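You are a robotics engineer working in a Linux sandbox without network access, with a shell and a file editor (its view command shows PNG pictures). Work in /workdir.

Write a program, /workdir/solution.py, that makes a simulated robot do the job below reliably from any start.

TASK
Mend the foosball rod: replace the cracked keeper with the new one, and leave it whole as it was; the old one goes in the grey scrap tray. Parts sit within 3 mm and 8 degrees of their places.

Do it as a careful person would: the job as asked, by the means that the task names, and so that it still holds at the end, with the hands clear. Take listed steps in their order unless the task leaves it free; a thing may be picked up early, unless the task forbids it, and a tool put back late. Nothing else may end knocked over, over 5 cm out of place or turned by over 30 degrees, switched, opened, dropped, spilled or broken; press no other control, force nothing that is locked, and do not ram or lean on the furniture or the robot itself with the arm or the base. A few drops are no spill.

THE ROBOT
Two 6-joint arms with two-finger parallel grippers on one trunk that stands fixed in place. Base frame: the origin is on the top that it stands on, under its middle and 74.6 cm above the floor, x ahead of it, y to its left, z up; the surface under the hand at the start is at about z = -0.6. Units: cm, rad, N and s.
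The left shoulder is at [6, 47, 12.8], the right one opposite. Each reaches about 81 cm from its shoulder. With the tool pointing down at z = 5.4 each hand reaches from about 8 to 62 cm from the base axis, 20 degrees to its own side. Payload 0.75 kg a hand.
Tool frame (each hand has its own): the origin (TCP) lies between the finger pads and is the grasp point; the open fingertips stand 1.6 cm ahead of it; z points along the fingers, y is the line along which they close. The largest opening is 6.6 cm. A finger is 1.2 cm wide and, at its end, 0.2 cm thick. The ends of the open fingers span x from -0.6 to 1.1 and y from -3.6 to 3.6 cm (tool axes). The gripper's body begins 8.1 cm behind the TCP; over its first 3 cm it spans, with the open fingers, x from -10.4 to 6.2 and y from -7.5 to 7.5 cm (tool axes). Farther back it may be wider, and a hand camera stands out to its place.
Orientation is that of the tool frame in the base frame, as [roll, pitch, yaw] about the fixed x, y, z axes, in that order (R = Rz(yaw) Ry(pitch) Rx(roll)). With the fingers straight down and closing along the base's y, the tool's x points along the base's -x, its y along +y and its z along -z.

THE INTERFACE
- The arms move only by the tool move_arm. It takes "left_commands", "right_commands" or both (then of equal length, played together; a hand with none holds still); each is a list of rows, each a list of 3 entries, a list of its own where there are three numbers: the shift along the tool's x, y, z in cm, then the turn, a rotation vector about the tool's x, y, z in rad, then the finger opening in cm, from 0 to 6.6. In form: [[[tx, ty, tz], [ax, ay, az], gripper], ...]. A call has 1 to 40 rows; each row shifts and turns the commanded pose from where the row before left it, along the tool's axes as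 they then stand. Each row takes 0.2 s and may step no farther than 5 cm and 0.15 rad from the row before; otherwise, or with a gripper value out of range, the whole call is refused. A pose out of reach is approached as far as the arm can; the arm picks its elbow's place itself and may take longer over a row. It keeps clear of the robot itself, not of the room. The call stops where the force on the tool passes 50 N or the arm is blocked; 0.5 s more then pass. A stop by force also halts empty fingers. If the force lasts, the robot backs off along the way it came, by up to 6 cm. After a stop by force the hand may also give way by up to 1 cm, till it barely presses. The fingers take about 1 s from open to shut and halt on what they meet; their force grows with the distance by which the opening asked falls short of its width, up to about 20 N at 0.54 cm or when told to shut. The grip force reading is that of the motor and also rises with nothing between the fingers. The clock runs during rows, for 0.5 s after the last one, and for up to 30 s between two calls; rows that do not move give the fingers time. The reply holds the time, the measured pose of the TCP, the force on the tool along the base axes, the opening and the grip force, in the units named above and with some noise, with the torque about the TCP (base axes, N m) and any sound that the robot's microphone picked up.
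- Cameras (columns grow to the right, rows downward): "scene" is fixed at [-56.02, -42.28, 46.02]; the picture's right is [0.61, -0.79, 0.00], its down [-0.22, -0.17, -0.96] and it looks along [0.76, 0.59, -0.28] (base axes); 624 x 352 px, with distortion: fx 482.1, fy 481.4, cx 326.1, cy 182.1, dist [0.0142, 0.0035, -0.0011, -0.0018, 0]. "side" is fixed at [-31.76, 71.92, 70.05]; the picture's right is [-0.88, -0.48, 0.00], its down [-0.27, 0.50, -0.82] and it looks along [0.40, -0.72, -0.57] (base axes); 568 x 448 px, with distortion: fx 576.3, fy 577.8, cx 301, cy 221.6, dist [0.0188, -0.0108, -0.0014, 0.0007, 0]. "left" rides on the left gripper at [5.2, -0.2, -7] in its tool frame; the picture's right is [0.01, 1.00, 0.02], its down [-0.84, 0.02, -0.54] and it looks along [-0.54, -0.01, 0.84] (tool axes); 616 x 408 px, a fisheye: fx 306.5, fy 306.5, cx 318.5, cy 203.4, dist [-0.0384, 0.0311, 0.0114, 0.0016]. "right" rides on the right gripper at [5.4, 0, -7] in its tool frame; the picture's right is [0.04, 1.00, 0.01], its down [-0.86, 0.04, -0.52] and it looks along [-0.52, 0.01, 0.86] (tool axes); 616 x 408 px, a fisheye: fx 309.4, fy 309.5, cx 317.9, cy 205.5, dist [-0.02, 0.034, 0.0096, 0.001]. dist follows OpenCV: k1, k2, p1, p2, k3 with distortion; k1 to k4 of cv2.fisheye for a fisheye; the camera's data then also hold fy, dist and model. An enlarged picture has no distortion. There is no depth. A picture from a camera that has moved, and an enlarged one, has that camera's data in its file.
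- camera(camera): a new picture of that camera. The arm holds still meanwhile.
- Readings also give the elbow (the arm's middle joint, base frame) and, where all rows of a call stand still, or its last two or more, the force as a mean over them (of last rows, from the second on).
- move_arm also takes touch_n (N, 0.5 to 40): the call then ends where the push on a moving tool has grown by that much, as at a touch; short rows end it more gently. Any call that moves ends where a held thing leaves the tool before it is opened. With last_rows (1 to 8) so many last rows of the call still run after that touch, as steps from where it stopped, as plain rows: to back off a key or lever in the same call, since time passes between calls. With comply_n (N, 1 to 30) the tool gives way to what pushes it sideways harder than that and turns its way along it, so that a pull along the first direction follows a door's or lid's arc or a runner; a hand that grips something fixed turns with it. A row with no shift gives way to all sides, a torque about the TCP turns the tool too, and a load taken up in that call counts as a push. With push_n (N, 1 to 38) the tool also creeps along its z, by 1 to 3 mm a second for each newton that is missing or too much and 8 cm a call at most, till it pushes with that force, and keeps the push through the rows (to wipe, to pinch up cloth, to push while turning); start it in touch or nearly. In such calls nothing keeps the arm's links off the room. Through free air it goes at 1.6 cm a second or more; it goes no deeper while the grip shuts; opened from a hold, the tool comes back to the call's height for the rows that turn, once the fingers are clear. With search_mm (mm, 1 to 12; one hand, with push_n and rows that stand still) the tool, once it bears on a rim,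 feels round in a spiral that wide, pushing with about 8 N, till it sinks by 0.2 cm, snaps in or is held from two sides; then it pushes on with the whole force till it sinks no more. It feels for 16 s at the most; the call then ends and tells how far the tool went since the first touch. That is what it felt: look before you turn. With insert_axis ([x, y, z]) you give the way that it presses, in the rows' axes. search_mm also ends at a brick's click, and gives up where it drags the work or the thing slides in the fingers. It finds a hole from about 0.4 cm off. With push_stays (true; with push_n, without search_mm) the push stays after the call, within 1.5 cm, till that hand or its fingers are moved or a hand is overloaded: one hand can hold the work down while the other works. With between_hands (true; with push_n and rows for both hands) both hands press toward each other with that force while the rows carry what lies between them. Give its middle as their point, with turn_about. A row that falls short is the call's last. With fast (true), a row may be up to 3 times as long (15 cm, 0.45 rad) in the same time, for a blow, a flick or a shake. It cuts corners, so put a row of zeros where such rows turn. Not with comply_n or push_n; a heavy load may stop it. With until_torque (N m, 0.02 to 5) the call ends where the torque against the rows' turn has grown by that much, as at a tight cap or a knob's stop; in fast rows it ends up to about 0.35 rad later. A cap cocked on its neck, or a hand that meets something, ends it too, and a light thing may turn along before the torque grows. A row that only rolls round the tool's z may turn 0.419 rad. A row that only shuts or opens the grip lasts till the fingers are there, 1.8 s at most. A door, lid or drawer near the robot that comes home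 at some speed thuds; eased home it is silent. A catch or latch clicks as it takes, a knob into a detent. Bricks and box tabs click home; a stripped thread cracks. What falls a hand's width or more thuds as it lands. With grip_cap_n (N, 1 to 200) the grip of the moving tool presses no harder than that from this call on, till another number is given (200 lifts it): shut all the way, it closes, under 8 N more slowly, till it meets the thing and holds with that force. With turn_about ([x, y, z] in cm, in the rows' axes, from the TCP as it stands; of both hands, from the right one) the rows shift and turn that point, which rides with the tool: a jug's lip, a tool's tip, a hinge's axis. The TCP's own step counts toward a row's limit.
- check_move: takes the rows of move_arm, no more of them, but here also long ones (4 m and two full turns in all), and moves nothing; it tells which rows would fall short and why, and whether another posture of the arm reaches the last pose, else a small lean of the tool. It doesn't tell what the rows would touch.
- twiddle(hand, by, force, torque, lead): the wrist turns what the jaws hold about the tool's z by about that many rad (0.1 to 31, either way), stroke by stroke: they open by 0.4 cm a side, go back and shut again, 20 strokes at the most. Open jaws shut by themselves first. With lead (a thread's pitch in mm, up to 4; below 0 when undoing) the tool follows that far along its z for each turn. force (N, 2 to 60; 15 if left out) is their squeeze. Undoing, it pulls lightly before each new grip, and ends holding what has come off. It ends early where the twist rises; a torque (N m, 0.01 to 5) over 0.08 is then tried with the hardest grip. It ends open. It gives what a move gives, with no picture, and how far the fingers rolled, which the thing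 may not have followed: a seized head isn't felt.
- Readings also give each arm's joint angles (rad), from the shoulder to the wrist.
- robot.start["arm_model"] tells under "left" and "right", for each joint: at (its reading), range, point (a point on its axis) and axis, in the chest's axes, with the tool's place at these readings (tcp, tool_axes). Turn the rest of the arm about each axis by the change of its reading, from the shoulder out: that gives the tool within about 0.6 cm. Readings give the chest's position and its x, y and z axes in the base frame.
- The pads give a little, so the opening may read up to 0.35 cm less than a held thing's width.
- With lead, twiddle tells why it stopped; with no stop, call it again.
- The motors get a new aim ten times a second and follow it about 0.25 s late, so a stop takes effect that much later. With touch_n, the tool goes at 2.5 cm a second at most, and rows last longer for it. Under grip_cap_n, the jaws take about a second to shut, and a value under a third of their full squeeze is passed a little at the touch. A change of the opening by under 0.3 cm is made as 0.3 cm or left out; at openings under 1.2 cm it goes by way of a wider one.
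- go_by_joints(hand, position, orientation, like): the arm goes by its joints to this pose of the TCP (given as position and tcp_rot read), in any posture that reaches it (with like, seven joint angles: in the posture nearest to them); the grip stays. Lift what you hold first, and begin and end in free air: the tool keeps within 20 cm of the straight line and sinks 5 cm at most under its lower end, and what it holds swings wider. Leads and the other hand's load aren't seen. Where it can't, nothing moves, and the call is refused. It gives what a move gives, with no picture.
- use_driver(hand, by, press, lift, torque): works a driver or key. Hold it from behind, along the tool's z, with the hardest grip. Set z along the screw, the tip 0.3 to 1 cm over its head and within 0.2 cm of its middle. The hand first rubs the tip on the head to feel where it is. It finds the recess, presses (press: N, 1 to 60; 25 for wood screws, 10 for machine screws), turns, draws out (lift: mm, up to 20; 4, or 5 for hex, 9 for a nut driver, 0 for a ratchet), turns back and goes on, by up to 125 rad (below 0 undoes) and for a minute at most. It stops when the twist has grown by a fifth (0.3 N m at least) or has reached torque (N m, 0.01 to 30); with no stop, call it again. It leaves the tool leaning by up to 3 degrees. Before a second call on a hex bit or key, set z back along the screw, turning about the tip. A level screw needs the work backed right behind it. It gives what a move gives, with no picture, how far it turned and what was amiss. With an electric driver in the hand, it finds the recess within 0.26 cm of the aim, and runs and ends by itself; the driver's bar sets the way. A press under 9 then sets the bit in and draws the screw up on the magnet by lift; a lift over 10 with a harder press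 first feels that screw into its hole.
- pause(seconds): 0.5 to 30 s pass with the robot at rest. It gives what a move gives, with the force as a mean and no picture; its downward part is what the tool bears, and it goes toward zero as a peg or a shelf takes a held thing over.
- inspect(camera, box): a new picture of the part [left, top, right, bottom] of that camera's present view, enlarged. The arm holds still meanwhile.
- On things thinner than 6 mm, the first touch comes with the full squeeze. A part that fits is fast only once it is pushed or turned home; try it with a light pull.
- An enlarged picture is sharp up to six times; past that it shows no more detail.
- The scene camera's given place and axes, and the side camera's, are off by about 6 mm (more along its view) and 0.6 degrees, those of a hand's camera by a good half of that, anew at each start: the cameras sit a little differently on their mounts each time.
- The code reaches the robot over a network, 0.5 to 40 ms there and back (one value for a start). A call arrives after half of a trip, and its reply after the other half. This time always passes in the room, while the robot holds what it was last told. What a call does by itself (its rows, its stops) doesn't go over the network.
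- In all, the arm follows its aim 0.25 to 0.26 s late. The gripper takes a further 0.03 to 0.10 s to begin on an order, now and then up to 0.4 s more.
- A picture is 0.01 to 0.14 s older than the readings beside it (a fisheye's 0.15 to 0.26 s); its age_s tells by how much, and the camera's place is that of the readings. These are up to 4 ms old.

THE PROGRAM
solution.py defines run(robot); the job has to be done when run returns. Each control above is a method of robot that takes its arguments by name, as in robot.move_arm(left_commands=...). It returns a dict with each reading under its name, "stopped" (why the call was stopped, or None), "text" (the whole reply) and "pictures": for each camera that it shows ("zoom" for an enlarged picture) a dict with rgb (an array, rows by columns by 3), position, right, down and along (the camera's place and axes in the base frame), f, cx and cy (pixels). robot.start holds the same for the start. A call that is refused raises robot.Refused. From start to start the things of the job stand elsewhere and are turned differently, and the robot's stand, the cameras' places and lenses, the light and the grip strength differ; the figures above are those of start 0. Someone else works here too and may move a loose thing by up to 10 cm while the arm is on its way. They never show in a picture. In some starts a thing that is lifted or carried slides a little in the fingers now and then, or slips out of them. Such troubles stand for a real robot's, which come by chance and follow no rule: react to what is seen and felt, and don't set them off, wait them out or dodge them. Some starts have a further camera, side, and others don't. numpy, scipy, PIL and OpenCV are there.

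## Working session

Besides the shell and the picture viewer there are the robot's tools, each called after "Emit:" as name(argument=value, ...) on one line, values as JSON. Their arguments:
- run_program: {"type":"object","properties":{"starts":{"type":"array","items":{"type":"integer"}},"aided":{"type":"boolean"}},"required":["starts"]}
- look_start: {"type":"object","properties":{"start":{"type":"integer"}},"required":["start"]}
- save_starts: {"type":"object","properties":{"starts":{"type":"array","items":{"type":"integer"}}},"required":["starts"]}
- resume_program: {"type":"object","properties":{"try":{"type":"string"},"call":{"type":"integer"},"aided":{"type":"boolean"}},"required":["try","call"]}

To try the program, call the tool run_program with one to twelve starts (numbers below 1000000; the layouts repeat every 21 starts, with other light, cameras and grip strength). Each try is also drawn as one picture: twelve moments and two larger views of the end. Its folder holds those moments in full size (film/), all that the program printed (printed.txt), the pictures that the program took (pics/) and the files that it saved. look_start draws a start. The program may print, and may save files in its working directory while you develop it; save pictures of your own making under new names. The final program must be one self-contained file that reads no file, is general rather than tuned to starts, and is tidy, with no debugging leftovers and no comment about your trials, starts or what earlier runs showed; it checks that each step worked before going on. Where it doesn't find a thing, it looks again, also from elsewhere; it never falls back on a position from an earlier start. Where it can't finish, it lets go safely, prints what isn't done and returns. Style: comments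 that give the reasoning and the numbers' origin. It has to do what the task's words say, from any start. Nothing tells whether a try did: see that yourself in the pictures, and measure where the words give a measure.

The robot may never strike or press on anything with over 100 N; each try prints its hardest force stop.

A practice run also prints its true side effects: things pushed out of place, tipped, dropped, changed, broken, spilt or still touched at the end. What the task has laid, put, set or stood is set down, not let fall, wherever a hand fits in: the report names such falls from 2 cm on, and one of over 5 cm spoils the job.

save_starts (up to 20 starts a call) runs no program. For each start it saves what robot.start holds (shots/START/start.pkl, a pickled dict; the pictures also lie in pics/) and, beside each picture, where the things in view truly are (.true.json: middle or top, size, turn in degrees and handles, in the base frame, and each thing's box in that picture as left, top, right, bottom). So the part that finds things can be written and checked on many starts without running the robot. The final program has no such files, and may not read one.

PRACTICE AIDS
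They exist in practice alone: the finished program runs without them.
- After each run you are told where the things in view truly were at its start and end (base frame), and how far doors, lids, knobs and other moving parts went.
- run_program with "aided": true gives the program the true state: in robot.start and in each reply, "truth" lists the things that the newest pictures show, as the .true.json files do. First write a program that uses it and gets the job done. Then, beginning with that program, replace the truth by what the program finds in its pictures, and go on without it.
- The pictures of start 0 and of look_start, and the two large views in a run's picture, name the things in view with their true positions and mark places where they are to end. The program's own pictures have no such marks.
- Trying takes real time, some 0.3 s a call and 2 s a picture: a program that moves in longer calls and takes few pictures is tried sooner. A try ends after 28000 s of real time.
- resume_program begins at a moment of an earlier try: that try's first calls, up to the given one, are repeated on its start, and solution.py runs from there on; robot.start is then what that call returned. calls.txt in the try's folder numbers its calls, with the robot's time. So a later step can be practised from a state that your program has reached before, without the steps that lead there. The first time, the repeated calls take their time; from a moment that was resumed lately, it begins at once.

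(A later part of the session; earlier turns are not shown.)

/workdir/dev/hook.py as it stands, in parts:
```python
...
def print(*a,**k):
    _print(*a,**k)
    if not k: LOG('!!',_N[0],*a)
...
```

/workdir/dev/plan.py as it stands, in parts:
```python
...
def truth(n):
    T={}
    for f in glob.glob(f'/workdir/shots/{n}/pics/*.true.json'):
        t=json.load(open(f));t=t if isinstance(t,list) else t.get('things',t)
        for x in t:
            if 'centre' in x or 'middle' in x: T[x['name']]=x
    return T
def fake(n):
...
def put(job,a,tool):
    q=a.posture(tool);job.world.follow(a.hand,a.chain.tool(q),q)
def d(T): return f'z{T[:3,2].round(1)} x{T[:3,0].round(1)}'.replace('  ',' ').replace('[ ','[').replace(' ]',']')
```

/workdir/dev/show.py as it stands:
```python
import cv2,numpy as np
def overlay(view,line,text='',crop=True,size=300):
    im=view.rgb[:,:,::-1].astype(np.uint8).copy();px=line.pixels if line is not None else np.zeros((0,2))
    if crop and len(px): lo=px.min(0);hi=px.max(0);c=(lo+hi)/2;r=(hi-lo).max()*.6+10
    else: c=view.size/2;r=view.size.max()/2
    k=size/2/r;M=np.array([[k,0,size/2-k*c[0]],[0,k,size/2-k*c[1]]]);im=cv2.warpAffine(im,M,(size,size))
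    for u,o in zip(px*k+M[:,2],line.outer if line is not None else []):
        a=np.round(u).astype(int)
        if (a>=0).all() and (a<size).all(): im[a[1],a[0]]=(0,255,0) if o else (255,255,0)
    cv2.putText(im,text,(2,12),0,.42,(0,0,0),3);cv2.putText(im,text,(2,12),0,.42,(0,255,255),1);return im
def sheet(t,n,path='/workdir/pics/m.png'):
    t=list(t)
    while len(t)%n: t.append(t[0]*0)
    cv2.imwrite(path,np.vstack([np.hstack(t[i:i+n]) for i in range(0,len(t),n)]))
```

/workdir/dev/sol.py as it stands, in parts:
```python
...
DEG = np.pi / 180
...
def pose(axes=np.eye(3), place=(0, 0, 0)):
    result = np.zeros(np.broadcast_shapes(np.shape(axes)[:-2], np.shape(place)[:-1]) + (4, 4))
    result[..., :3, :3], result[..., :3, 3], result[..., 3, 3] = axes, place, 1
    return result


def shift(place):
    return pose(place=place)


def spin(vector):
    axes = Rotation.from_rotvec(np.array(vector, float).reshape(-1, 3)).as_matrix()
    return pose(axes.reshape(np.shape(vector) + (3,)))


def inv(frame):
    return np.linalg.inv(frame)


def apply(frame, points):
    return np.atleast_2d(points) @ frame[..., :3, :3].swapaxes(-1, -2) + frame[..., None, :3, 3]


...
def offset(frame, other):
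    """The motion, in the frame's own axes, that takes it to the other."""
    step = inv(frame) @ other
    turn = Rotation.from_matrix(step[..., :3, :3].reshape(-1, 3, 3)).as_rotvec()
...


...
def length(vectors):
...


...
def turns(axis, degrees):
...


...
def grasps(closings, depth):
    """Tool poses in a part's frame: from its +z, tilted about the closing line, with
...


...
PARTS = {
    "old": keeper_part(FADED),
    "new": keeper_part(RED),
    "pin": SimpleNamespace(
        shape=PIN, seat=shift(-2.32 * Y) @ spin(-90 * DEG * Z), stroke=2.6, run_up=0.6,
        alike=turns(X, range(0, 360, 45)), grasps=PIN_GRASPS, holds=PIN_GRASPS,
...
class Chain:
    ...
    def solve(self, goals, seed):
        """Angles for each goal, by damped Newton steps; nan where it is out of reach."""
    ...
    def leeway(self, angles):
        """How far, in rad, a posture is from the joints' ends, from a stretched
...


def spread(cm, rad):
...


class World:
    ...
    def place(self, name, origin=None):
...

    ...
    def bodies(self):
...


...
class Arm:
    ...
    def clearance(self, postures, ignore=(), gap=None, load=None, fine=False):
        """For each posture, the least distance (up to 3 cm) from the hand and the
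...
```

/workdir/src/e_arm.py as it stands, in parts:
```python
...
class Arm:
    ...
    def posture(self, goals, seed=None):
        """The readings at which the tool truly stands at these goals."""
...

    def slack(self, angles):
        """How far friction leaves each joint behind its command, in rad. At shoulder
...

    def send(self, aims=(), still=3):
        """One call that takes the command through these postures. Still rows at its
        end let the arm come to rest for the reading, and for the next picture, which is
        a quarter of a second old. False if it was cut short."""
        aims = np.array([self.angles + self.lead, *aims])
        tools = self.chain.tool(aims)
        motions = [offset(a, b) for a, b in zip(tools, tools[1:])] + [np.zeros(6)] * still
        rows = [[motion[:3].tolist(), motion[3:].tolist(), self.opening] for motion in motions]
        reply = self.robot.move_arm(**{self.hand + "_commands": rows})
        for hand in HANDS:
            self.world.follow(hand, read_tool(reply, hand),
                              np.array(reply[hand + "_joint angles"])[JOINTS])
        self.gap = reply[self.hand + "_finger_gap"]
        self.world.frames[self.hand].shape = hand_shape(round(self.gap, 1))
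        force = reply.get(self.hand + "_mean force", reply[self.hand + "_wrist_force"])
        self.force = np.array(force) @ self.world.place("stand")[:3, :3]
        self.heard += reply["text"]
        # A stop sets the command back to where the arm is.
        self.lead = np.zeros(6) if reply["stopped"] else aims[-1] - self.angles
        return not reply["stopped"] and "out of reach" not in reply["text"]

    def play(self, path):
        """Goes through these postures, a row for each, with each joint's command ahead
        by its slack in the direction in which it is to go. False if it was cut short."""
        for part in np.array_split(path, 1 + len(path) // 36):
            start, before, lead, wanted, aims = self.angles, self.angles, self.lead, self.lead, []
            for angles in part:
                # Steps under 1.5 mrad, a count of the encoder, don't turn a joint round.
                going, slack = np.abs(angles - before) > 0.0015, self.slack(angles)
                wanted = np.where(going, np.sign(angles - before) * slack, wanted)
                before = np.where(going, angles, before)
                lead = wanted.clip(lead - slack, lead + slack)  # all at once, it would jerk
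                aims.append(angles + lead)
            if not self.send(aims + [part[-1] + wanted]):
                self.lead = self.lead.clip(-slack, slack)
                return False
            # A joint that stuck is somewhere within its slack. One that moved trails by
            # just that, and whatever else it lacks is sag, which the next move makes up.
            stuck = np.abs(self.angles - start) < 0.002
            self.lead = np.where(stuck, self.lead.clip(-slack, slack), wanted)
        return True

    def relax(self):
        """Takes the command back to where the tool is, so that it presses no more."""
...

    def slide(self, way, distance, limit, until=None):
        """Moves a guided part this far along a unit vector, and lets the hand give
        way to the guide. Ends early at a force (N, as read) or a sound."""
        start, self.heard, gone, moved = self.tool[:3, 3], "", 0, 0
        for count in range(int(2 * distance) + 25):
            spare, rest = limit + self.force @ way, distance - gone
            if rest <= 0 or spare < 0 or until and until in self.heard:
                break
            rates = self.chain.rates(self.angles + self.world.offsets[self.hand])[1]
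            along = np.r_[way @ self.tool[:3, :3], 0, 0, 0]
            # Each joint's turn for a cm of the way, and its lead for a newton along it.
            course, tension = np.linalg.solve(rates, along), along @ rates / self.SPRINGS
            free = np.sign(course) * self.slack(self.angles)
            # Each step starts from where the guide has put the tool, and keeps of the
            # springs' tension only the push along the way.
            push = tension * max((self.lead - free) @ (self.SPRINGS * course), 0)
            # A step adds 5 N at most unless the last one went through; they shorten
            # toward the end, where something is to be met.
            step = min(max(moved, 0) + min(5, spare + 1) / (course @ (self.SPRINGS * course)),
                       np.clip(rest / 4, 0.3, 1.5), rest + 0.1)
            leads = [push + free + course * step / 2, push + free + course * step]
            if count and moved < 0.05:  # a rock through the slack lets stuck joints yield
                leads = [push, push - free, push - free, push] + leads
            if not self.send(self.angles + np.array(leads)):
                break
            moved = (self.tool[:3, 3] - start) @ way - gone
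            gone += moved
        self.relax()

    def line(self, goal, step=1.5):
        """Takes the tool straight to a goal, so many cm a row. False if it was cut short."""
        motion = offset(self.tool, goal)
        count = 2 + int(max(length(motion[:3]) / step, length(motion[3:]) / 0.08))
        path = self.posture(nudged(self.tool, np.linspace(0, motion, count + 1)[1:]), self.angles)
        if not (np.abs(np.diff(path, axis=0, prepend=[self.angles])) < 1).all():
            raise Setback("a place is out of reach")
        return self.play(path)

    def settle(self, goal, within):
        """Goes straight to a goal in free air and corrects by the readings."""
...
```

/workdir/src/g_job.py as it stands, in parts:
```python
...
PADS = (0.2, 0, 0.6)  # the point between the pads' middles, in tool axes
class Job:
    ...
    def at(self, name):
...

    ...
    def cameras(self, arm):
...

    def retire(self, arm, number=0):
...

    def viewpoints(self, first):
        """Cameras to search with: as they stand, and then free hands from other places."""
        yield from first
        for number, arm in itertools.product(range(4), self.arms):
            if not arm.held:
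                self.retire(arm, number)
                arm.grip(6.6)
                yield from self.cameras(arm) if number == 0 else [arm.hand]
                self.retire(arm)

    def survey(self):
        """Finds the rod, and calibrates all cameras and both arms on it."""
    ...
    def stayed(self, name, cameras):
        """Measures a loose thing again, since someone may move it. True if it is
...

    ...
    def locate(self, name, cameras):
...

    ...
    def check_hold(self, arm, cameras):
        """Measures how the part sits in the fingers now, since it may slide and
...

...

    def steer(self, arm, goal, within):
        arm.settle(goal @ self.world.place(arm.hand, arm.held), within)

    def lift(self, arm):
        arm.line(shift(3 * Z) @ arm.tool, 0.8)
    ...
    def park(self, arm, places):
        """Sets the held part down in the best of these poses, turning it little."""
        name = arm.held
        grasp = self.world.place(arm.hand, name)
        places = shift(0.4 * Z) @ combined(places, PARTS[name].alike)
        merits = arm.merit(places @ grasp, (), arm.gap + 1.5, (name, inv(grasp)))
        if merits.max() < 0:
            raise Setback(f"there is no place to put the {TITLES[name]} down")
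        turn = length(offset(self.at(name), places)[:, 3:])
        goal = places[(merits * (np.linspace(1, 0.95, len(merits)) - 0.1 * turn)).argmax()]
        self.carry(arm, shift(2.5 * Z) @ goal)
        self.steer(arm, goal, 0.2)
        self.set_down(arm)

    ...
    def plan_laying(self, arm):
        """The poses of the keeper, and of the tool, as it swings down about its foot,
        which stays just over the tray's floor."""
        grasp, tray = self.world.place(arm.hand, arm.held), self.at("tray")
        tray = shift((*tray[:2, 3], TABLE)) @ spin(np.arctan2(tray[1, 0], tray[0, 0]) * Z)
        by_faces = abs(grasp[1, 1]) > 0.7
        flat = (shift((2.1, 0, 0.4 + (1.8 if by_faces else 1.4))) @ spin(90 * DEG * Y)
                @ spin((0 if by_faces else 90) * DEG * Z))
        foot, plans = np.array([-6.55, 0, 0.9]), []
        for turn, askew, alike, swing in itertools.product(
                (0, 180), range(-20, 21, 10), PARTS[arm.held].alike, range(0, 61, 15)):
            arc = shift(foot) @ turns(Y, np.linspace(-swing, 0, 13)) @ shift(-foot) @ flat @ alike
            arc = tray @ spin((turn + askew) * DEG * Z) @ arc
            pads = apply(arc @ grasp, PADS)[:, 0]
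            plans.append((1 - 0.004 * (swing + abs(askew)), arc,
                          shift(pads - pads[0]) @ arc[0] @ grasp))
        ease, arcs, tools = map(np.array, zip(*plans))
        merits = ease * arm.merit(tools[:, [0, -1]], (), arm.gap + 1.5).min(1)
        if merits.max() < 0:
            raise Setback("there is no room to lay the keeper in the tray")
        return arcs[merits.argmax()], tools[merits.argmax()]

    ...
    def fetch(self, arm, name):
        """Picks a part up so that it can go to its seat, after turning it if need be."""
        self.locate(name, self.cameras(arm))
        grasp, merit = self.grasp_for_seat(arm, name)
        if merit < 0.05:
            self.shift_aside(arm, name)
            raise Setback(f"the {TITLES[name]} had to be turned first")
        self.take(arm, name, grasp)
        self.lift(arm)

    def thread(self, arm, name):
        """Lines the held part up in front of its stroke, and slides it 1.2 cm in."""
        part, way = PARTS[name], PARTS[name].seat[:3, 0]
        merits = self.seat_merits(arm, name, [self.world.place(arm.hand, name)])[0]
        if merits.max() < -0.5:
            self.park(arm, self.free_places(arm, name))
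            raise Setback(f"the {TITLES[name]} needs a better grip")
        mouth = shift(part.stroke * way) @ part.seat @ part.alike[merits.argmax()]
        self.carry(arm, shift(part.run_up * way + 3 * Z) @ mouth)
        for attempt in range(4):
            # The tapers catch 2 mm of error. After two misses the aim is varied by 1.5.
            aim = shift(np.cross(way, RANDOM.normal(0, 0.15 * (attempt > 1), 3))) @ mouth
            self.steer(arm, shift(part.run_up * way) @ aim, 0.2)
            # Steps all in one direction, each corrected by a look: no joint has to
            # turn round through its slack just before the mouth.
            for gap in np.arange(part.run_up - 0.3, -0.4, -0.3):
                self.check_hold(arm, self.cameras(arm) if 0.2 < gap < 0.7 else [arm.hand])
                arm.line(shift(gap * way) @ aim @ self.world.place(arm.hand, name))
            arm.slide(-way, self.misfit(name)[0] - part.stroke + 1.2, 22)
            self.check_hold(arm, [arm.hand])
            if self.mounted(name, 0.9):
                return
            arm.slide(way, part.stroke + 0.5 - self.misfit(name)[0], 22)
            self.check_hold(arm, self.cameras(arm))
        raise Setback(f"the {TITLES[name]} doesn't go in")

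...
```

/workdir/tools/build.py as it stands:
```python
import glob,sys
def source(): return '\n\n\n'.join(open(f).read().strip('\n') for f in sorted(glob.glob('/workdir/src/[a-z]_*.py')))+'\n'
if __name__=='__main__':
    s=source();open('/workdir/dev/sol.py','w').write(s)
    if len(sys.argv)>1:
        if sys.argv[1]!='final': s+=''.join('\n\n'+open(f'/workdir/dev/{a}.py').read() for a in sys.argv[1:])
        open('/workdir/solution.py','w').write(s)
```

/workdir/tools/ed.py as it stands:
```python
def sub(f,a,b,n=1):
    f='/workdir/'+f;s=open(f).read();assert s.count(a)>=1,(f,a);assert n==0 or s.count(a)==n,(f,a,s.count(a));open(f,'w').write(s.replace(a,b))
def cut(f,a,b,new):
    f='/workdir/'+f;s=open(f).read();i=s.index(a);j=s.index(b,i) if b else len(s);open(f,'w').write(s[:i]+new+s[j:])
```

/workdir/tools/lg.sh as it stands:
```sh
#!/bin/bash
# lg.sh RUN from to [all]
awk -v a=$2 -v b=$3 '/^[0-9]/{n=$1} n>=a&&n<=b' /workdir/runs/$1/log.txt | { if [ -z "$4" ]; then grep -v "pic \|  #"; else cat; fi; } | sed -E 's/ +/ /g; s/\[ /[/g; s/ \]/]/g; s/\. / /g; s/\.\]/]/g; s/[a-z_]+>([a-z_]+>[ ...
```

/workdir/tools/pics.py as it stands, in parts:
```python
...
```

View /workdir/pics/m.png

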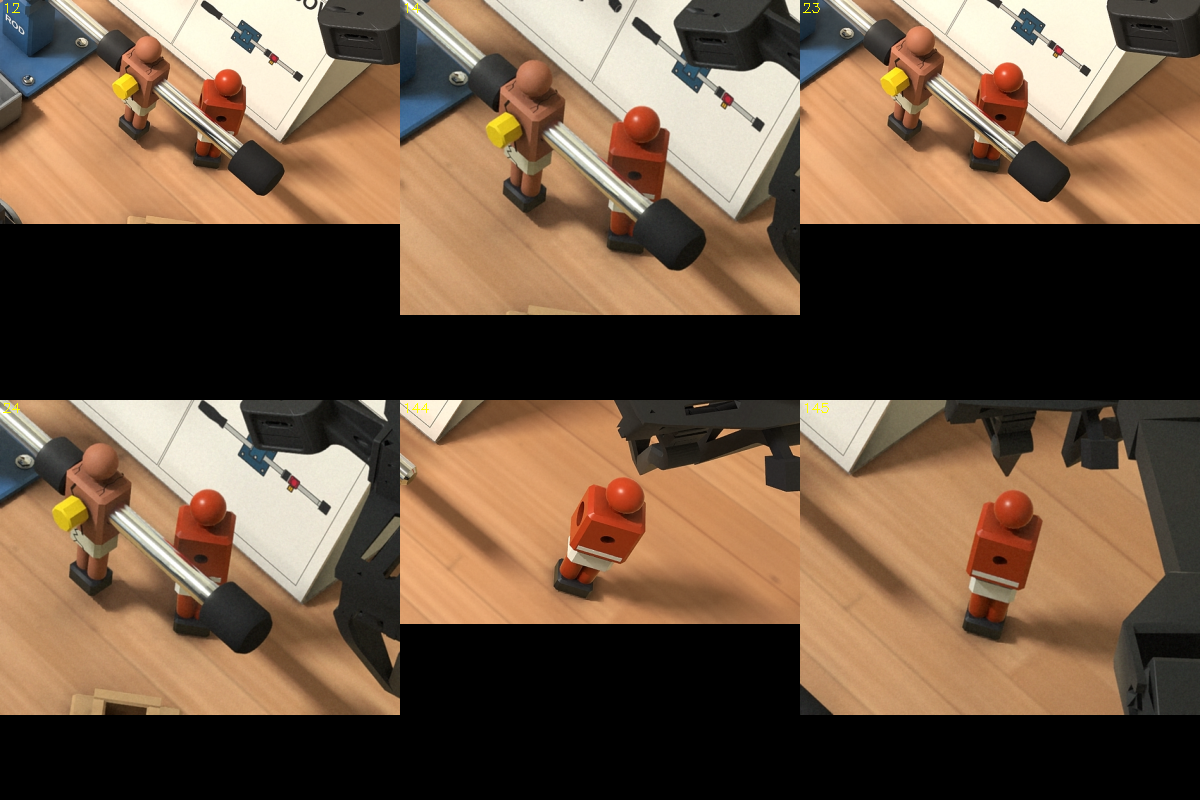

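```bash
cd /workdir && grep "pic" runs/014_start4/log.txt | tail -22 | awk '{print $1,$3}' | tr '\n' ';'; python3 tools/pics.py 014_start4 400 320 321 513; tools/lg.sh 014_start4 198 330 | cut -c1-120 | grep -v "slide 5"
```

```text
503 right;504 scene;505 side;507 left;508 right;509 scene;510 side;511 left;512 right;513 scene;514 side;515 left;516 right;517 scene;518 side;519 left;520 right;521 scene;522 side;523 left;524 scene;525 side; => stayed tray [-17.59 -12.65 -9.68 2.28 0.08 -179.9]
199 t228 r scrap>settle 6 p [-20.62 -12.76 3.81] F [-19 -1 1] g 2.76 30.1
200 t230 r scrap>settle 8 p [-20.76 -12.7 -0.34] F [-3 -0 3] g 2.76 30.5
201 t234 r scrap 17 p [-15.51 -12.75 -6.24] F [-2 -1 6] g 2.76 30.2
204 t239 r slide>relax 7 p [-15.57 -12.64 -6.58] F [5 0 4] g 2.76 29.8
205 t241 r let_go>grip 5 p [-15.48 -12.58 -6.68] F [1 0 2] g 4.24 0.0
206 t244 r set_down>let_go 14 p [-10.88 -12.43 -1.8] F [-10 -0 -3] g 4.24 0.2
 => let_go old [-15.41 -12.67 -7.95 -0.17 90.06 0.33]
 => stayed new [23.19 8.31 -1.33 -0.08 -0.1 30.21]
231 t256 r locate>find>viewpoints>retire>travel 27 p [24.93 -1.58 14.91] F [-6 2 3] g 4.24 0.0
232 t258 r locate>find>viewpoints>grip 5 p [24.97 -1.57 14.92] F [-6 2 3] g 6.55 0.1
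 => find new [23.19 8.3 -1.33 -0.09 -0.07 30.32]
239 t263 r take>grip 5 p [25.07 -1.65 14.9] F [-4 1 1] g 4.45 0.0
240 t268 r take>travel 24 p [22.97 2.86 10.62] F [5 -2 -1] g 4.45 0.1
241 t273 r take>travel 24 p [20.94 7.04 5.85] F [5 -2 -1] g 4.45 0.0
 => stayed new [23.18 8.32 -1.35 0.14 -0.12 30.18]
 => stayed new [23.17 8.32 -1.34 0.34 -0.18 30.48]
246 t276 r take>settle 8 p [22.14 7.82 2.74] F [-1 -0 4] g 4.45 0.0
 => stayed new [23.13 8.27 -1.34 0.41 -0.22 30.42]
248 t278 r take>settle 8 p [23.13 8.23 -0.75] F [-1 -0 3] g 4.45 0.0
 => stayed new [23.08 8.24 -1.32 0.48 -0.29 30.43]
250 t280 r take>grip 5 p [23.18 8.31 -0.91] F [-4 1 7] g 2.76 30.1
 => check_hold new [23.1 8.22 -1.3 0.81 -0.31 30.46] hand [0.23 -0.01 0.34] x [-0.94 0.01 0.34]
252 t282 r fetch>lift 9 p [23.22 8.22 1.77] F [0 -0 -6] g 2.76 30.2
 => check_hold new [23.12 8.16 1.36 0.46 -0.63 30.3] hand [0.23 -0.01 0.34] x [-0.94 0.01 0.34]
254 t288 r carry>travel 23 p [19.28 3.7 1.83] F [-7 3 0] g 2.76 29.4
255 t293 r carry>travel 22 p [15.81 -0.05 3.3] F [-7 3 0] g 2.76 29.5
 => check_hold new [15.88 -0.03 2.91 -0.19 0.24 0.23] hand [0.22 -0.01 0.34] x [-0.94 0.01 0.34]
259 t295 r steer>settle 7 p [15.76 -0.09 0.59] F [-0 1 3] g 2.76 29.5
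260 t296 r steer>settle 6 p [15.83 0.01 0.32] F [-0 0 4] g 2.76 30.1
 => check_hold new [15.92 0.03 -0.04 0.29 0.24 -0.02] hand [0.23 -0.01 0.34] x [-0.94 0.01 0.34]
262 t298 r put_on>thread 6 p [15.65 0.04 0.2] F [6 -2 -2] g 2.76 30.3
 => check_hold new [15.73 0.02 -0.18 -0.13 -0.22 0.01] hand [0.23 -0.01 0.34] x [-0.94 0.01 0.34]
266 t300 r put_on>thread 6 p [15.27 0.01 0.34] F [5 -1 -1] g 2.76 29.8
 => check_hold new [15.36 -0.03 -0.01 0.07 -0.43 -0.07] hand [0.23 -0.01 0.34] x [-0.94 0.01 0.34]
270 t302 r put_on>thread 6 p [14.92 0.03 0.46] F [6 -2 -1] g 2.76 30.5
 => check_hold new [15 0 0.11 -0.04 0.29 0.03] hand [0.23 -0.01 0.34] x [-0.94 0.01 0.34]
272 t304 r put_on>thread 6 p [14.63 0.07 0.37] F [7 -1 -1] g 2.76 30.3
 => check_hold new [14.69 0.06 0 0.28 0.05 0.03] hand [0.23 -0.01 0.33] x [-0.94 0.01 0.34]
274 t306 r put_on>thread 6 p [14.34 -0.05 0.39] F [6 -2 -2] g 2.76 30.0
279 t314 r slide>relax 7 p [13.3 0.06 0.37] F [7 -3 -2] g 2.76 29.8
 => check_hold new [13.41 0.07 0.05 -0.05 0.03 0.07] hand [0.23 -0.01 0.34] x [-0.94 0.01 0.34]
298 t342 r press>slide 9 p [-0.3 0.07 0.33] F [19 -5 5] g 2.76 30.0
299 t345 r press>slide 9 p [-0.32 0.04 0.32] F [19 -4 6] g 2.76 30.2
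300 t347 r press>slide 9 p [-0.34 0.03 0.32] F [20 -4 5] g 2.76 29.6
301 t349 r press>slide 9 p [-0.33 0.03 0.33] F [19 -4 4] g 2.76 30.4
302 t352 r press>slide 9 p [-0.34 0.03 0.34] F [19 -5 5] g 2.76 30.0
303 t354 r press>slide 9 p [-0.36 0.04 0.34] F [19 -5 4] g 2.76 29.4
304 t356 r press>slide 9 p [-0.37 0.04 0.33] F [20 -4 4] g 2.76 30.2
305 t359 r press>slide 9 p [-0.38 0.03 0.34] F [19 -4 5] g 2.76 30.2
306 t361 r press>slide 9 p [-0.44 0.04 0.31] F [20 -5 4] g 2.76 30.0
308 t365 r press>slide 9 p [-0.46 0.03 0.31] F [18 -4 5] g 2.76 30.2
309 t367 r press>slide 9 p [-0.45 0.02 0.32] F [19 -4 3] g 2.76 29.8
310 t369 r press>slide 9 p [-0.45 0.03 0.32] F [19 -4 4] g 2.76 29.8
311 t372 r press>slide 9 p [-0.45 0.03 0.33] F [17 -3 5] g 2.76 30.1
312 t374 r press>slide 9 p [-0.45 0.03 0.34] F [18 -4 3] g 2.76 30.0
313 t376 r press>slide 9 p [-0.49 0.03 0.29] F [19 -3 4] g 2.76 29.1
314 t379 r press>slide 9 p [-0.57 0.01 0.3] F [20 -4 4] g 2.73 30.0
315 t381 r slide>relax 7 p [-0.56 0.01 0.31] F [13 -3 2] g 2.73 29.4
 => check_hold new [-0.3 0.07 -0.04 3.11 -19.67 -0.25] hand [0.23 -0.01 0.34] x [-0.94 0.01 0.34]
318 t383 r let_go>grip 5 p [-0.53 0.18 0.1] F [6 -1 0] g 4.24 0.0
319 t386 r put_on>let_go 14 p [-0.84 -0.23 6.64] F [0 0 -5] g 4.24 0.1
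 => let_go new [0.22 0.02 -0.2 -0.13 -6.88 -0.81]
!! 322 Setback: the new keeper isn't home.
323 t388 r recover>relax 7 p [-0.8 -0.2 6.84] F [-4 1 -0] g 4.24 0.1
324 t392 r retire>travel 19 p [25.16 -1.78 14.95] F [-6 1 3] g 4.24 0.0
325 t394 r take>grip 5 p [25.16 -1.78 14.95] F [-6 2 3] g 4.24 0.1
326 t398 r take>travel 19 p [0.46 0.08 6.8] F [10 -2 -2] g 4.24 0.0
328 t400 r take>settle 6 p [0.42 -0.01 7.44] F [-12 3 2] g 4.24 0.1
330 t403 r take>settle 8 p [0.14 0.02 4] F [-2 0 3] g 4.24 0.1
```

View /workdir/pics/m.png

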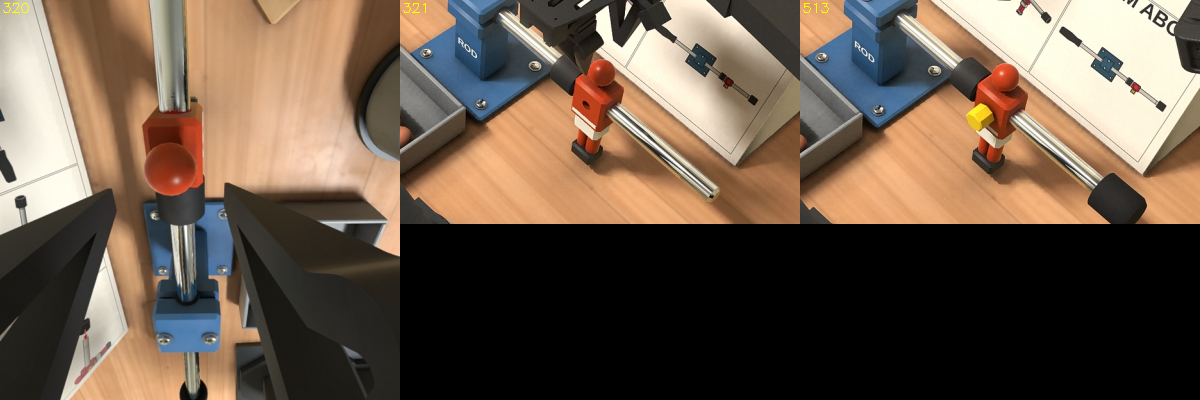

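```bash
cd /workdir && tools/lg.sh 014_start12 80 112 | cut -c1-130; echo; W=330 tools/lg.sh 014_start12 255 263; cat dev/replay.py; cd dev; python3 - <<'EOF'
from plan import *
o=[]
for n in [0,2,3,4,5,6,7,8,9,10,12,13,14,15,16,17,18,19,21,23,24,25,26,27,28,29,30,31,33,42,46,51,52,54,63,67]:
    T=truth(n)
    if 'new keeper' in T and 'cracked keeper' in T: o.append((n,int(T['new keeper']['yaw']-T['cracked keeper']['yaw'])))
print(o)
EOF
```

```text
 => let_go bumper [13.73 5.76 -8.43 -0.1 -0.34 -39.88]
81 t86 r retire>travel 21 p [21.23 12.19 14.81] F [5 -2 -5] g 4.5 0.1
 => stayed new [17.12 7 -1.35 -0.06 -0.16 27.27]
85 t89 l take>grip 5 p [-37.31 4.17 14.75] F [3 5 3] g 3.41 0.1
86 t96 l take>travel 32 p [-3 -3.68 6.78] F [-8 -2 -2] g 3.41 0.1
 => stayed new [17.12 7.01 -1.32 -0.09 -0.23 27.2]
92 t98 l take>settle 8 p [-1.55 -3.29 4.19] F [1 -0 4] g 3.41 0.1
94 t100 l take>settle 8 p [-0.3 -2.47 0.82] F [1 -0 4] g 3.41 0.1
96 t102 l take>grip 5 p [-0.31 -2.45 0.74] F [-3 -1 1] g 1.67 22.3
 => check_hold pin [0.01 -0.03 0 -0.2 0.64 -0.42] hand [0.03 0 0.78] x [0.99 0.01 -0.17]
98 t104 l take_off>slide 5 p [-0.31 -2.45 0.75] F [6 4 -7] g 1.67 22.0
99 t106 l take_off>slide 9 p [-0.32 -2.47 0.75] F [9 10 -3] g 1.67 21.7
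100 t109 l take_off>slide 9 p [-0.31 -2.47 0.76] F [8 11 -3] g 1.67 22.4
101 t111 l take_off>slide 9 p [-0.3 -2.49 0.76] F [10 15 0] g 1.67 22.1
102 t113 l take_off>slide 9 p [0.03 -5.47 0.67] F [9 3 -1] g 1.67 21.8 heard: pop
103 t115 l take_off>slide 5 p [-0.09 -5.54 0.6] F [8 2 -3] g 1.67 22.4
104 t117 l slide>relax 7 p [-0.11 -5.55 0.59] F [9 2 -1] g 1.67 22.0
 => check_hold pin [3.15 0.13 -0.14 -0.95 -0.77 -2.01] hand [0.04 0.01 0.77] x [0.98 -0.01 -0.19]
108 t120 l take_off>lift 9 p [-0.21 -5.6 3.5] F [1 0 -5] g 1.67 22.0
109 t127 l retire>travel 35 p [-36.47 3.9 14.71] F [3 6 4] g 1.67 21.9
 => stayed new [17.13 7.01 -1.32 -0.05 -0.19 27.34]

 => let_go new [-0.01 -0.06 0.02 1.37 -0.09 -0.12]
256 t280 r retire>travel 19 p [21.38 12.43 15.05] F [-7 0 3] g 4.28 0.1
 => check_hold pin [-6.27 -36.52 13.93 7.48 -27.16 -103.62] hand [0.01 0 0.81] x [0.98 -0.01 -0.18]
258 t288 l carry>travel 35 p [-0.54 -5.63 2.86] F [1 1 4] g 1.67 22.2
 => check_hold pin [3.14 -0.28 2.13 -1.59 0.73 0.16] hand [0.01 0.01 0.8] x [0.98 -0.01 -0.18]
262 t289 l steer>settle 7 p [-0.34 -5.71 1.68] F [2 0 3] g 1.67 22.1 left hand out of reach, approached as far as the arm can: row 3 (row 3: the arm would meet the robot's body; short by 0.7 cm and 0.017 rad)
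!! 262 Setback: the hand was stopped.
263 t291 l recover>relax 7 p [-0.34 -5.69 1.64] F [-1 -1 0] g 1.67 21.7
"""replay(run, upto) -> namespace of the program, job, with the state just after call `upto`"""
import pickle,glob,os,cv2,sys,numpy as np
class Stop(BaseException): pass
def replay(run,upto,own=True):
    D=f'/workdir/runs/{run}';start,R=pickle.load(open(D+'/replies.pkl','rb'))
    files=iter(sorted([f for f in glob.glob(D+'/pics/*.png') if '/000_' not in f],key=lambda f:int(os.path.basename(f).split('_')[0])))
    class Rb:
        Refused=type('Refused',(Exception,),{});n=0
        def __getattr__(s,k):
            def call(**a):
                if s.n>=min(upto,len(R)): raise Stop
                kk,aa,o=R[s.n];s.n+=1
                if kk!=k: print('diverged at',s.n);raise Stop
                o={**o,'pictures':{c:{**p,'rgb':cv2.imread(next(files))[:,:,::-1].copy()} for c,p in o['pictures'].items()}}
                return o
            return call
    r=Rb();r.start=start;os.makedirs('/tmp/rp',exist_ok=True);os.chdir('/tmp/rp');g={'__name__':'sol'}
    exec(compile(open(D+'/solution.py' if own else '/workdir/solution.py').read(),'solution.py','exec'),g)
    init=g['Job'].__init__
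    def i(s,robot): init(s,robot);g['job']=s
    g['Job'].__init__=i;vi=g['View'].__init__
    def v(s,*a): vi(s,*a);g['last_view']=s
    g['View'].__init__=v
    try: g['run'](r)
    except Stop: pass
    except g['Setback'] as e: print('setback',e)
    os.chdir('/workdir');g.pop('__name__');return g
[(0, 85), (2, 140), (3, 201), (4, 40), (5, 187), (6, -20), (7, 69), (8, 180), (9, 91), (10, 80), (12, 27), (13, 80), (14, 35), (15, 100), (16, 119), (17, 194), (18, 258), (19, 19), (21, 85), (23, 140), (24, 201), (25, 40), (26, 187), (27, -20), (28, 69), (29, 180), (30, 91), (31, 80), (33, 27), (42, 85), (46, 40), (51, 91), (52, 80), (54, 27), (63, 85), (67, 40)]
```

```bash
cd /workdir && cat > /tmp/e4.py <<'EOF'
import sys;sys.path.insert(0,'/workdir/tools')
from ed import *
f='src/e_arm.py'
cut(f,'        # A stop sets the command','    def play(','''        self.lead = aims[-1] - self.angles
        if reply["stopped"] or "out of reach" in reply["text"]:
            # The command didn't get there; the springs' tension tells where it stayed.
            tool, rates = self.chain.rates(self.angles)
            load = np.array([force, 100 * np.array(reply[self.hand + "_wrist_torque"])])
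            self.lead = -(load @ tool[:3, :3]).ravel() @ rates / self.SPRINGS
            return False
        return True

''')
cut(f,'        start, self.heard, gone, moved','    def line(','''        start, self.heard, gone, moved, push = self.tool, "", 0, 0, 0
        for count in range(int(2 * distance) + 20):
            spare, rest = limit + self.force @ way, distance - gone
            if rest <= 0 or spare < 0 or push > limit + 8 or until and until in self.heard:
                break
            # Steps grow while they go through, and shrink toward what is to be met.
            step = min(max(moved, 0) + 0.3, np.clip(rest / 4, 0.3, 1.5), rest + 0.1)
            # Each starts where the guide has put the tool, so that no side force builds up.
            goal = self.posture(pose(start[:3, :3], self.tool[:3, 3] + step * way), self.angles)
            if self.chain.leeway(goal) < 0:
                break
            rates = self.chain.rates(goal + self.world.offsets[self.hand])[1]
            along = np.r_[way @ start[:3, :3], 0, 0, 0]
            tension = along @ rates / self.SPRINGS  # each joint's lead for a newton of push
            free = np.sign(np.linalg.solve(rates, along)) * self.slack(goal)
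            # Where it sticks, a rock through the joints' slack lets them yield to the guide.
            rock = (0, -1, -1, 0, 1) if count and moved < 0.05 else (1,)
            aims = goal + push * tension + np.outer(rock, free)
            self.send([(self.angles + self.lead + aims[0]) / 2, *aims])
            moved = (self.tool - start)[:3, 3] @ way - gone
            gone += moved
            more = 4 if moved < 0.05 else (step - moved) / (along @ rates @ tension)
            push = max(push + min(more, 4, limit + 1 + self.force @ way), 0)
        self.relax()

''')
f='src/g_job.py'
cut(f,'            self.steer(arm, shift(part.run_up * way) @ aim, 0.2)','            arm.slide(-way, self.misfit','''            # Steps all in one direction, each corrected by a look: no joint has to
            # turn round through its slack just before the mouth.
            for gap in np.arange(part.run_up, -0.4, -0.3):
                for _ in range(3 if gap > 0.2 else 1):
                    arm.line(shift(gap * way) @ aim @ self.world.place(arm.hand, name))
                    self.check_hold(arm, self.cameras(arm) if 0.2 < gap < 0.4 else [arm.hand])
                    if length(offset(aim, self.at(name))[1:3]) < 0.15 + gap / 6:
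                        break
''')
sub(f,'''        self.locate(name, self.cameras(arm))
        grasp, merit''','''        self.retire(arm)
        self.locate(name, self.cameras(arm))
        grasp, merit''')
sub(f,'''    def steer(self, arm, goal, within):
        arm.settle(goal @ self.world.place(arm.hand, arm.held), within)

''','')
sub(f,'self.steer(arm, goal, 0.2)','arm.settle(goal @ self.world.place(arm.hand, name), 0.2)')
EOF
python3 /tmp/e4.py && python3 tools/build.py hook && cat > dev/y2.py <<'EOF'
from plan import *
for n in range(20):
    job=fake(n)
    if not job: continue
    for k in 'pin','bumper': job.world.frames[k].shape=None
    arm=job.right;o=[]
    for i,g in enumerate(PARTS['old'].grasps):
        if g[2,2]>-0.92: continue
        put(job,arm,shift((16,0,3))@g);job.world.put('old','right',inv(g),spread(0,0),PARTS['old'].shape);arm.held='old'
        M=[];om=Arm.merit
        arm.merit=lambda *a:M.append(om(arm,*a)) or M[-1]
        try: job.plan_laying(arm)
        except Setback: pass
        o.append(f'{M[0].min(1).max():5.2f}')
        if n==0: print(d(g))
    print(n,job.world.place('tray')[:2,3].round(1),*o)
EOF
cd dev && OMP_NUM_THREADS=1 python3 y2.py
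```

```text
z[0.3 -0. -0.9] x[0.9 0. 0.3]
z[0.3 0. -0.9] x[-0.9 0. -0.3]
z[0.2 -0. -1.] x[1. 0. 0.2]
z[0.2 0. -1.] x[-1.  0. -0.2]
z[0. -0. -1.] x[1. 0. 0.]
z[0. 0. -1.] x[-1. 0. 0.]
z[-0.2 -0. -1.] x[1.  0. -0.2]
z[-0.2 0. -1.] x[-1.  0.  0.2]
z[-0.3 -0. -0.9] x[0.9 0. -0.3]
z[-0.3 0. -0.9] x[-0.9 0.  0.3]
0 [ 3.7 17.8]  0.16 -0.84  0.15  0.01  0.21  0.21  0.01  0.15 -0.84  0.16
2 [ 5.2 18.3]  0.70  0.21  0.32  0.19  0.51  0.51  0.19  0.32  0.21  0.70
3 [ 0.8 19.6]  0.01 -0.05  0.04  0.01 -0.04 -0.04  0.01  0.04 -0.05  0.01
4 [ 9.  17.2]  0.54  0.21  0.16  0.04  0.36  0.36  0.04  0.16  0.21  0.54
5 [ 1.9 18.6] -0.11 -0.15 -0.15 -0.63 -0.12 -0.12 -0.63 -0.15 -0.15 -0.11
6 [ 2.9 17.1]  0.16 -1.06  0.23  0.03  0.21  0.21  0.03  0.23 -1.06  0.16
7 [ 2.  19.5]  0.01 -0.05  0.15  0.11 -0.02 -0.02  0.11  0.15 -0.05  0.01
8 [-0.4 20.3]  0.01 -0.05  0.04  0.01 -0.04 -0.04  0.01  0.04 -0.05  0.01
9 [ 3.4 17.1]  0.16 -0.47  0.04  0.01  0.19  0.19  0.01  0.04 -0.47  0.16
10 [ 1. 18.]  0.16  0.15  0.13  0.01  0.21  0.21  0.01  0.13  0.15  0.16
12 [ 0.2 17.8]  0.16 -0.29 -0.45 -0.19  0.19  0.19 -0.19 -0.45 -0.29  0.16
13 [ 0.1 18.4]  0.16  0.09  0.04  0.01 -0.04 -0.04  0.01  0.04  0.09  0.16
14 [ 2.4 18.6]  0.16 -0.80  0.08 -0.09 -0.26 -0.26 -0.09  0.08 -0.80  0.16
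15 [ 4.9 17.3]  0.70  0.21  0.27  0.19  0.51  0.51  0.19  0.27  0.21  0.70
16 [ 1.1 16.7]  0.16  0.15  0.04  0.01  0.19  0.19  0.01  0.04  0.15  0.16
17 [ 1. 18.]  0.15  0.15  0.13  0.01  0.14  0.14  0.01  0.13  0.15  0.15
18 [ 3.7 17.4]  0.30  0.14  0.15  0.01  0.21  0.21  0.01  0.15  0.14  0.30
19 [ 4.  14.8]  0.17  0.16  0.65  0.10  0.22  0.22  0.10  0.65  0.16  0.17
```

```bash
cd /workdir && cat >> dev/plan.py <<'EOF'
def why(job,arm,T,gap):
    w=job.world;q=arm.posture(T[None]);o=[f'lee{arm.chain.leeway(q)[0]:.2f}']
    if arm.chain.leeway(q)[0]<0: return o[0]
    B=set(w.bodies());t=arm.clearance(q,B,gap,fine=True)[0]
    if t<1.5:o.append(f'table{t:.1f}')
    for b in B:
        c=arm.clearance(q,B-{b},gap,fine=True)[0]
        if c<min(1.5,t): o.append(f'{b}{c:.1f}')
    return ' '.join(o)
EOF
cat > dev/y3.py <<'EOF'
from plan import *
for n in (5,12):
    job=fake(n)
    for k in 'pin','bumper': job.world.frames[k].shape=None
    arm=job.right
    g=PARTS['old'].grasps[18]
    put(job,arm,shift((16,0,3))@g);job.world.put('old','right',inv(g),spread(0,0),PARTS['old'].shape);arm.held='old'
    M=[];om=Arm.merit
    arm.merit=lambda *a:M.append(a[0]) or om(arm,*a)
    try: job.plan_laying(arm)
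    except Setback: pass
    for k,T in zip(itertools.product((0, 180), range(-20, 21, 10), (0,1), range(0, 61, 15)),M[0]):
        if k[1]==0 and k[3]>=30: print(n,k,d(T[1]),'|',why(job,arm,T[0],4.3),'|',why(job,arm,T[1],4.3))
EOF
cd dev && OMP_NUM_THREADS=1 python3 y3.py
```

```text
5 (0, 0, 0, 30) z[-0.8 0.3 -0.5] x[0.5 -0.2 -0.9] | lee0.45 post-2.4 | lee0.41 table1.1 post-0.7 tray-0.1
5 (0, 0, 0, 45) z[-0.7 0.2 -0.7] x[0.7 -0.2 -0.7] | lee0.39 post-4.1 | lee0.41 post-3.4 tray1.3
5 (0, 0, 0, 60) z[-0.5 0.2 -0.9] x[0.8 -0.3 -0.5] | lee-1.00 | lee0.33 post-4.6
5 (0, 0, 1, 30) z[-0.8 0.3 -0.5] x[-0.5 0.2 0.9] | lee-0.85 | lee-0.85
5 (0, 0, 1, 45) z[-0.7 0.2 -0.7] x[-0.7 0.2 0.7] | lee0.40 post-4.2 | lee0.42 post-3.3 tray0.8
5 (0, 0, 1, 60) z[-0.5 0.2 -0.9] x[-0.8 0.3 0.5] | lee-1.00 | lee0.34 post-4.9 tray1.4
5 (180, 0, 0, 30) z[0.8 -0.3 -0.5] x[-0.5 0.2 -0.9] | lee-1.00 | lee-1.00
5 (180, 0, 0, 45) z[0.7 -0.2 -0.7] x[-0.7 0.2 -0.7] | lee-1.00 | lee-1.00
5 (180, 0, 0, 60) z[0.5 -0.2 -0.9] x[-0.8 0.3 -0.5] | lee-1.00 | lee-1.00
5 (180, 0, 1, 30) z[0.8 -0.3 -0.5] x[0.5 -0.2 0.9] | lee-1.00 | lee-1.00
5 (180, 0, 1, 45) z[0.7 -0.2 -0.7] x[0.7 -0.2 0.7] | lee-1.00 | lee-1.00
5 (180, 0, 1, 60) z[0.5 -0.2 -0.9] x[0.8 -0.3 0.5] | lee-1.00 | lee-1.00
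12 (0, 0, 0, 30) z[-0.9 -0.1 -0.5] x[0.5 0.1 -0.9] | lee0.11 post-5.1 | lee-0.47
12 (0, 0, 0, 45) z[-0.7 -0.1 -0.7] x[0.7 0.1 -0.7] | lee0.35 post-2.7 | lee0.16 post-4.8 tray1.2
12 (0, 0, 0, 60) z[-0.5 -0.1 -0.9] x[0.9 0.1 -0.5] | lee0.18 post-0.3 | lee0.45 post-2.6 tray1.3
12 (0, 0, 1, 30) z[-0.9 -0.1 -0.5] x[-0.5 -0.1 0.9] | lee-0.41 | lee-0.48
12 (0, 0, 1, 45) z[-0.7 -0.1 -0.7] x[-0.7 -0.1 0.7] | lee0.33 post-2.7 | lee0.15 post-4.7 tray0.7
12 (0, 0, 1, 60) z[-0.5 -0.1 -0.9] x[-0.9 -0.1 0.5] | lee0.18 post-0.2 | lee0.30 post-2.7 tray1.4
12 (180, 0, 0, 30) z[0.9 0.1 -0.5] x[-0.5 -0.1 -0.9] | lee-1.00 | lee-1.00
12 (180, 0, 0, 45) z[0.7 0.1 -0.7] x[-0.7 -0.1 -0.7] | lee-1.00 | lee-1.00
12 (180, 0, 0, 60) z[0.5 0.1 -0.9] x[-0.9 -0.1 -0.5] | lee-1.00 | lee-1.00
12 (180, 0, 1, 30) z[0.9 0.1 -0.5] x[0.5 0.1 0.9] | lee-1.00 | lee-1.00
12 (180, 0, 1, 45) z[0.7 0.1 -0.7] x[0.7 0.1 0.7] | lee-1.00 | lee-1.00
12 (180, 0, 1, 60) z[0.5 0.1 -0.9] x[0.9 0.1 0.5] | lee-1.00 | lee-1.00
```

```bash
cd /workdir && cat > /tmp/e5.py <<'EOF'
import sys;sys.path.insert(0,'/workdir/tools')
from ed import *
f='src/g_job.py'
cut(f,'        for turn, askew, alike, swing','        ease, arcs','''        for turn, askew, lean, alike, swing in itertools.product(
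                (0, 180), range(-20, 21, 10), range(-20, 21, 10), PARTS[arm.held].alike,
                range(0, 61, 15)):
            arc = shift(foot) @ spin(lean * DEG * X) @ turns(Y, np.linspace(-swing, 0, 13))
            arc = tray @ spin((turn + askew) * DEG * Z) @ arc @ shift(-foot) @ flat @ alike
            pads = apply(arc @ grasp, PADS)[:, 0]
            plans.append((1 - 0.004 * (swing + abs(askew) + 2 * abs(lean)), arc,
                          shift(pads - pads[0]) @ arc[0] @ grasp))
''')
EOF
python3 /tmp/e5.py && python3 tools/build.py hook && cat > dev/y2.py <<'EOF'
from plan import *
K=list(itertools.product((0, 180), range(-20, 21, 10), range(-20, 21, 10), (0,1),range(0, 61, 15)))
for n in (3,5,7,8,12,13,14,19,4):
    job=fake(n)
    for k in 'pin','bumper': job.world.frames[k].shape=None
    o=[]
    for arm in job.right,job.left:
      home=arm.tool
      for i in (16,17,18):
        g=PARTS['old'].grasps[i]
        job.world.put('old',arm.hand,inv(g),spread(0,0),PARTS['old'].shape);arm.held='old'
        M=[];om=Arm.merit
        arm.merit=lambda *a:M.append(om(arm,*a)) or M[-1]
        try: job.plan_laying(arm)
        except Setback: pass
        o.append(f'{M[0].min(1).max():5.2f}'+(str(K[M[0].min(1).argmax()]).replace(' ','') if i==18 else ''))
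      arm.held=None
    print(n,job.world.place('tray')[:2,3].round(1),*o)
EOF
cd dev && time OMP_NUM_THREADS=1 python3 y2.py
```

```text
3 [ 0.8 19.6]  0.04  0.01 -0.04(0,20,0,0,45)  0.54  0.58  0.18(180,20,0,0,60)
5 [ 1.9 18.6] -0.12 -0.49 -0.12(0,-20,0,0,30)  0.78  0.68  0.32(180,0,0,0,60)
7 [ 2.  19.5]  0.15  0.11 -0.02(0,20,0,0,45)  0.70  0.68  0.27(0,20,0,1,60)
8 [-0.4 20.3]  0.04  0.01 -0.04(0,20,0,0,45)  0.54  0.58  0.20(180,20,0,0,60)
12 [ 0.2 17.8] -0.39 -0.19  0.19(0,20,0,0,60)  0.49  0.16  0.17(0,-20,0,1,60)
13 [ 0.1 18.4]  0.04  0.01 -0.04(0,20,0,0,45)  0.51  0.47  0.18(180,20,0,0,60)
14 [ 2.4 18.6]  0.08 -0.09 -0.26(0,20,0,0,45)  0.68  0.59  0.26(0,-20,0,1,60)
19 [ 4.  14.8]  0.65  0.10  0.22(0,20,0,0,60)  0.77  0.52  0.22(180,-20,0,1,60)
4 [ 9.  17.2]  0.16  0.04  0.36(0,0,0,0,60)  0.66  0.68  0.25(0,20,0,1,60)
real	0m11.469s
user	0m11.061s
sys	0m0.396s
```

```bash
cd /workdir && cat > dev/y3.py <<'EOF'
from plan import *
K=list(itertools.product((0, 180), range(-20, 21, 10), range(-20, 21, 10), (0,1),range(0, 61, 15)))
for n,h in ((3,1),(5,1),(3,0)):
    job=fake(n)
    for k in 'pin','bumper': job.world.frames[k].shape=None
    arm=job.arms[h]
    g=PARTS['old'].grasps[18]
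    job.world.put('old',arm.hand,inv(g),spread(0,0),PARTS['old'].shape);arm.held='old'
    M=[];om=Arm.merit
    arm.merit=lambda *a:M.append(a[0]) or om(arm,*a)
    try: job.plan_laying(arm)
    except Setback: pass
    S=job.world.place('stand')
    for k,T in zip(K,M[0]):
        if (k[0]==0 and k[4]==45 and k[3]==0 and k[1] in(-20,0,20) and abs(k[2])<=10) if h else (k[1:3]==(0,0) and k[4]>=45): print(n,k,(S@T[1])[:3,2].round(1),'|',why(job,arm,T[0],4.3),'|',why(job,arm,T[1],4.3))
print(arm.chain.low,arm.chain.high,arm.chain.points)
EOF
cd dev && OMP_NUM_THREADS=1 python3 y3.py
```

```text
3 (0, -20, -10, 0, 45) [ 0.2  0.7 -0.7] | lee0.46 post-2.8 | lee0.33 post-4.4 tray-0.1
3 (0, -20, 0, 0, 45) [ 0.3  0.6 -0.7] | lee0.37 post-4.2 | lee0.41 post-3.6 tray-0.0
3 (0, -20, 10, 0, 45) [ 0.4  0.6 -0.7] | lee0.23 post-3.9 | lee0.34 post-1.8 tray-0.1
3 (0, 0, -10, 0, 45) [-0.   0.7 -0.7] | lee0.32 post1.4 | lee0.10 post-1.9 tray0.2
3 (0, 0, 0, 0, 45) [ 0.1  0.7 -0.7] | lee0.41 post-1.9 | lee0.19 post-4.2 tray1.2
3 (0, 0, 10, 0, 45) [ 0.2  0.7 -0.7] | lee0.41 post-3.6 | lee0.32 post-4.5 tray0.2
3 (0, 20, -10, 0, 45) [-0.3  0.7 -0.7] | lee0.42 | lee0.30 tray-0.1
3 (0, 20, 0, 0, 45) [-0.2  0.7 -0.7] | lee0.40 | lee0.18 post0.9 tray-0.0
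3 (0, 20, 10, 0, 45) [-0.1  0.7 -0.7] | lee0.33 post-1.2 | lee0.09 post-1.6 tray-0.1
5 (0, -20, -10, 0, 45) [ 0.5  0.5 -0.7] | lee0.38 post-4.9 | lee0.33 post-1.6 tray-0.0
5 (0, -20, 0, 0, 45) [ 0.5  0.4 -0.7] | lee0.16 post-4.5 | lee0.21 post-0.6 tray-0.0
5 (0, -20, 10, 0, 45) [ 0.6  0.3 -0.7] | lee-1.00 | lee-0.03
5 (0, 0, -10, 0, 45) [ 0.3  0.7 -0.7] | lee0.48 post-2.9 | lee0.38 post-4.8 tray0.5
5 (0, 0, 0, 0, 45) [ 0.4  0.6 -0.7] | lee0.39 post-4.1 | lee0.41 post-3.4 tray1.3
5 (0, 0, 10, 0, 45) [ 0.5  0.5 -0.7] | lee0.24 post-3.9 | lee0.34 post-1.7 tray0.5
5 (0, 20, -10, 0, 45) [ 0.   0.7 -0.7] | lee0.29 post1.0 | lee0.08 post-2.2 tray-0.1
5 (0, 20, 0, 0, 45) [ 0.1  0.7 -0.7] | lee0.41 post-2.0 | lee0.22 post-4.8 tray-0.0
5 (0, 20, 10, 0, 45) [ 0.3  0.7 -0.7] | lee0.43 post-4.1 | lee0.37 post-5.0 tray-0.0
3 (0, 0, 0, 0, 45) [ 0.1  0.7 -0.7] | lee-0.04 | lee-0.05
3 (0, 0, 0, 0, 60) [ 0.1  0.5 -0.9] | lee-0.03 | lee-0.04
3 (0, 0, 0, 1, 45) [ 0.1  0.7 -0.7] | lee0.43 post0.7 | lee0.51 post-2.9 tray0.7
3 (0, 0, 0, 1, 60) [ 0.1  0.5 -0.9] | lee0.64 | lee0.77 post-0.6 tray1.4
3 (180, 0, 0, 0, 45) [-0.1 -0.7 -0.7] | lee-0.02 | lee-0.47
3 (180, 0, 0, 0, 60) [-0.1 -0.5 -0.9] | lee0.33 | lee0.03 tray1.3
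3 (180, 0, 0, 1, 45) [-0.1 -0.7 -0.7] | lee-0.03 | lee-0.49
3 (180, 0, 0, 1, 60) [-0.1 -0.5 -0.9] | lee0.12 | lee0.02 tray1.4
[-3.05 -1.82  0.03 -3.05 -1.83 -3.05] [3.05 1.22 3.11 3.05 2.2  3.05] [[ 6.01 47.01  8.01]
 [ 6.01 47.01 12.81]
 [11.14 41.   42.36]
 [23.94 26.   45.71]
 [30.33 18.5  47.39]
 [30.25 18.6  36.91]]
```

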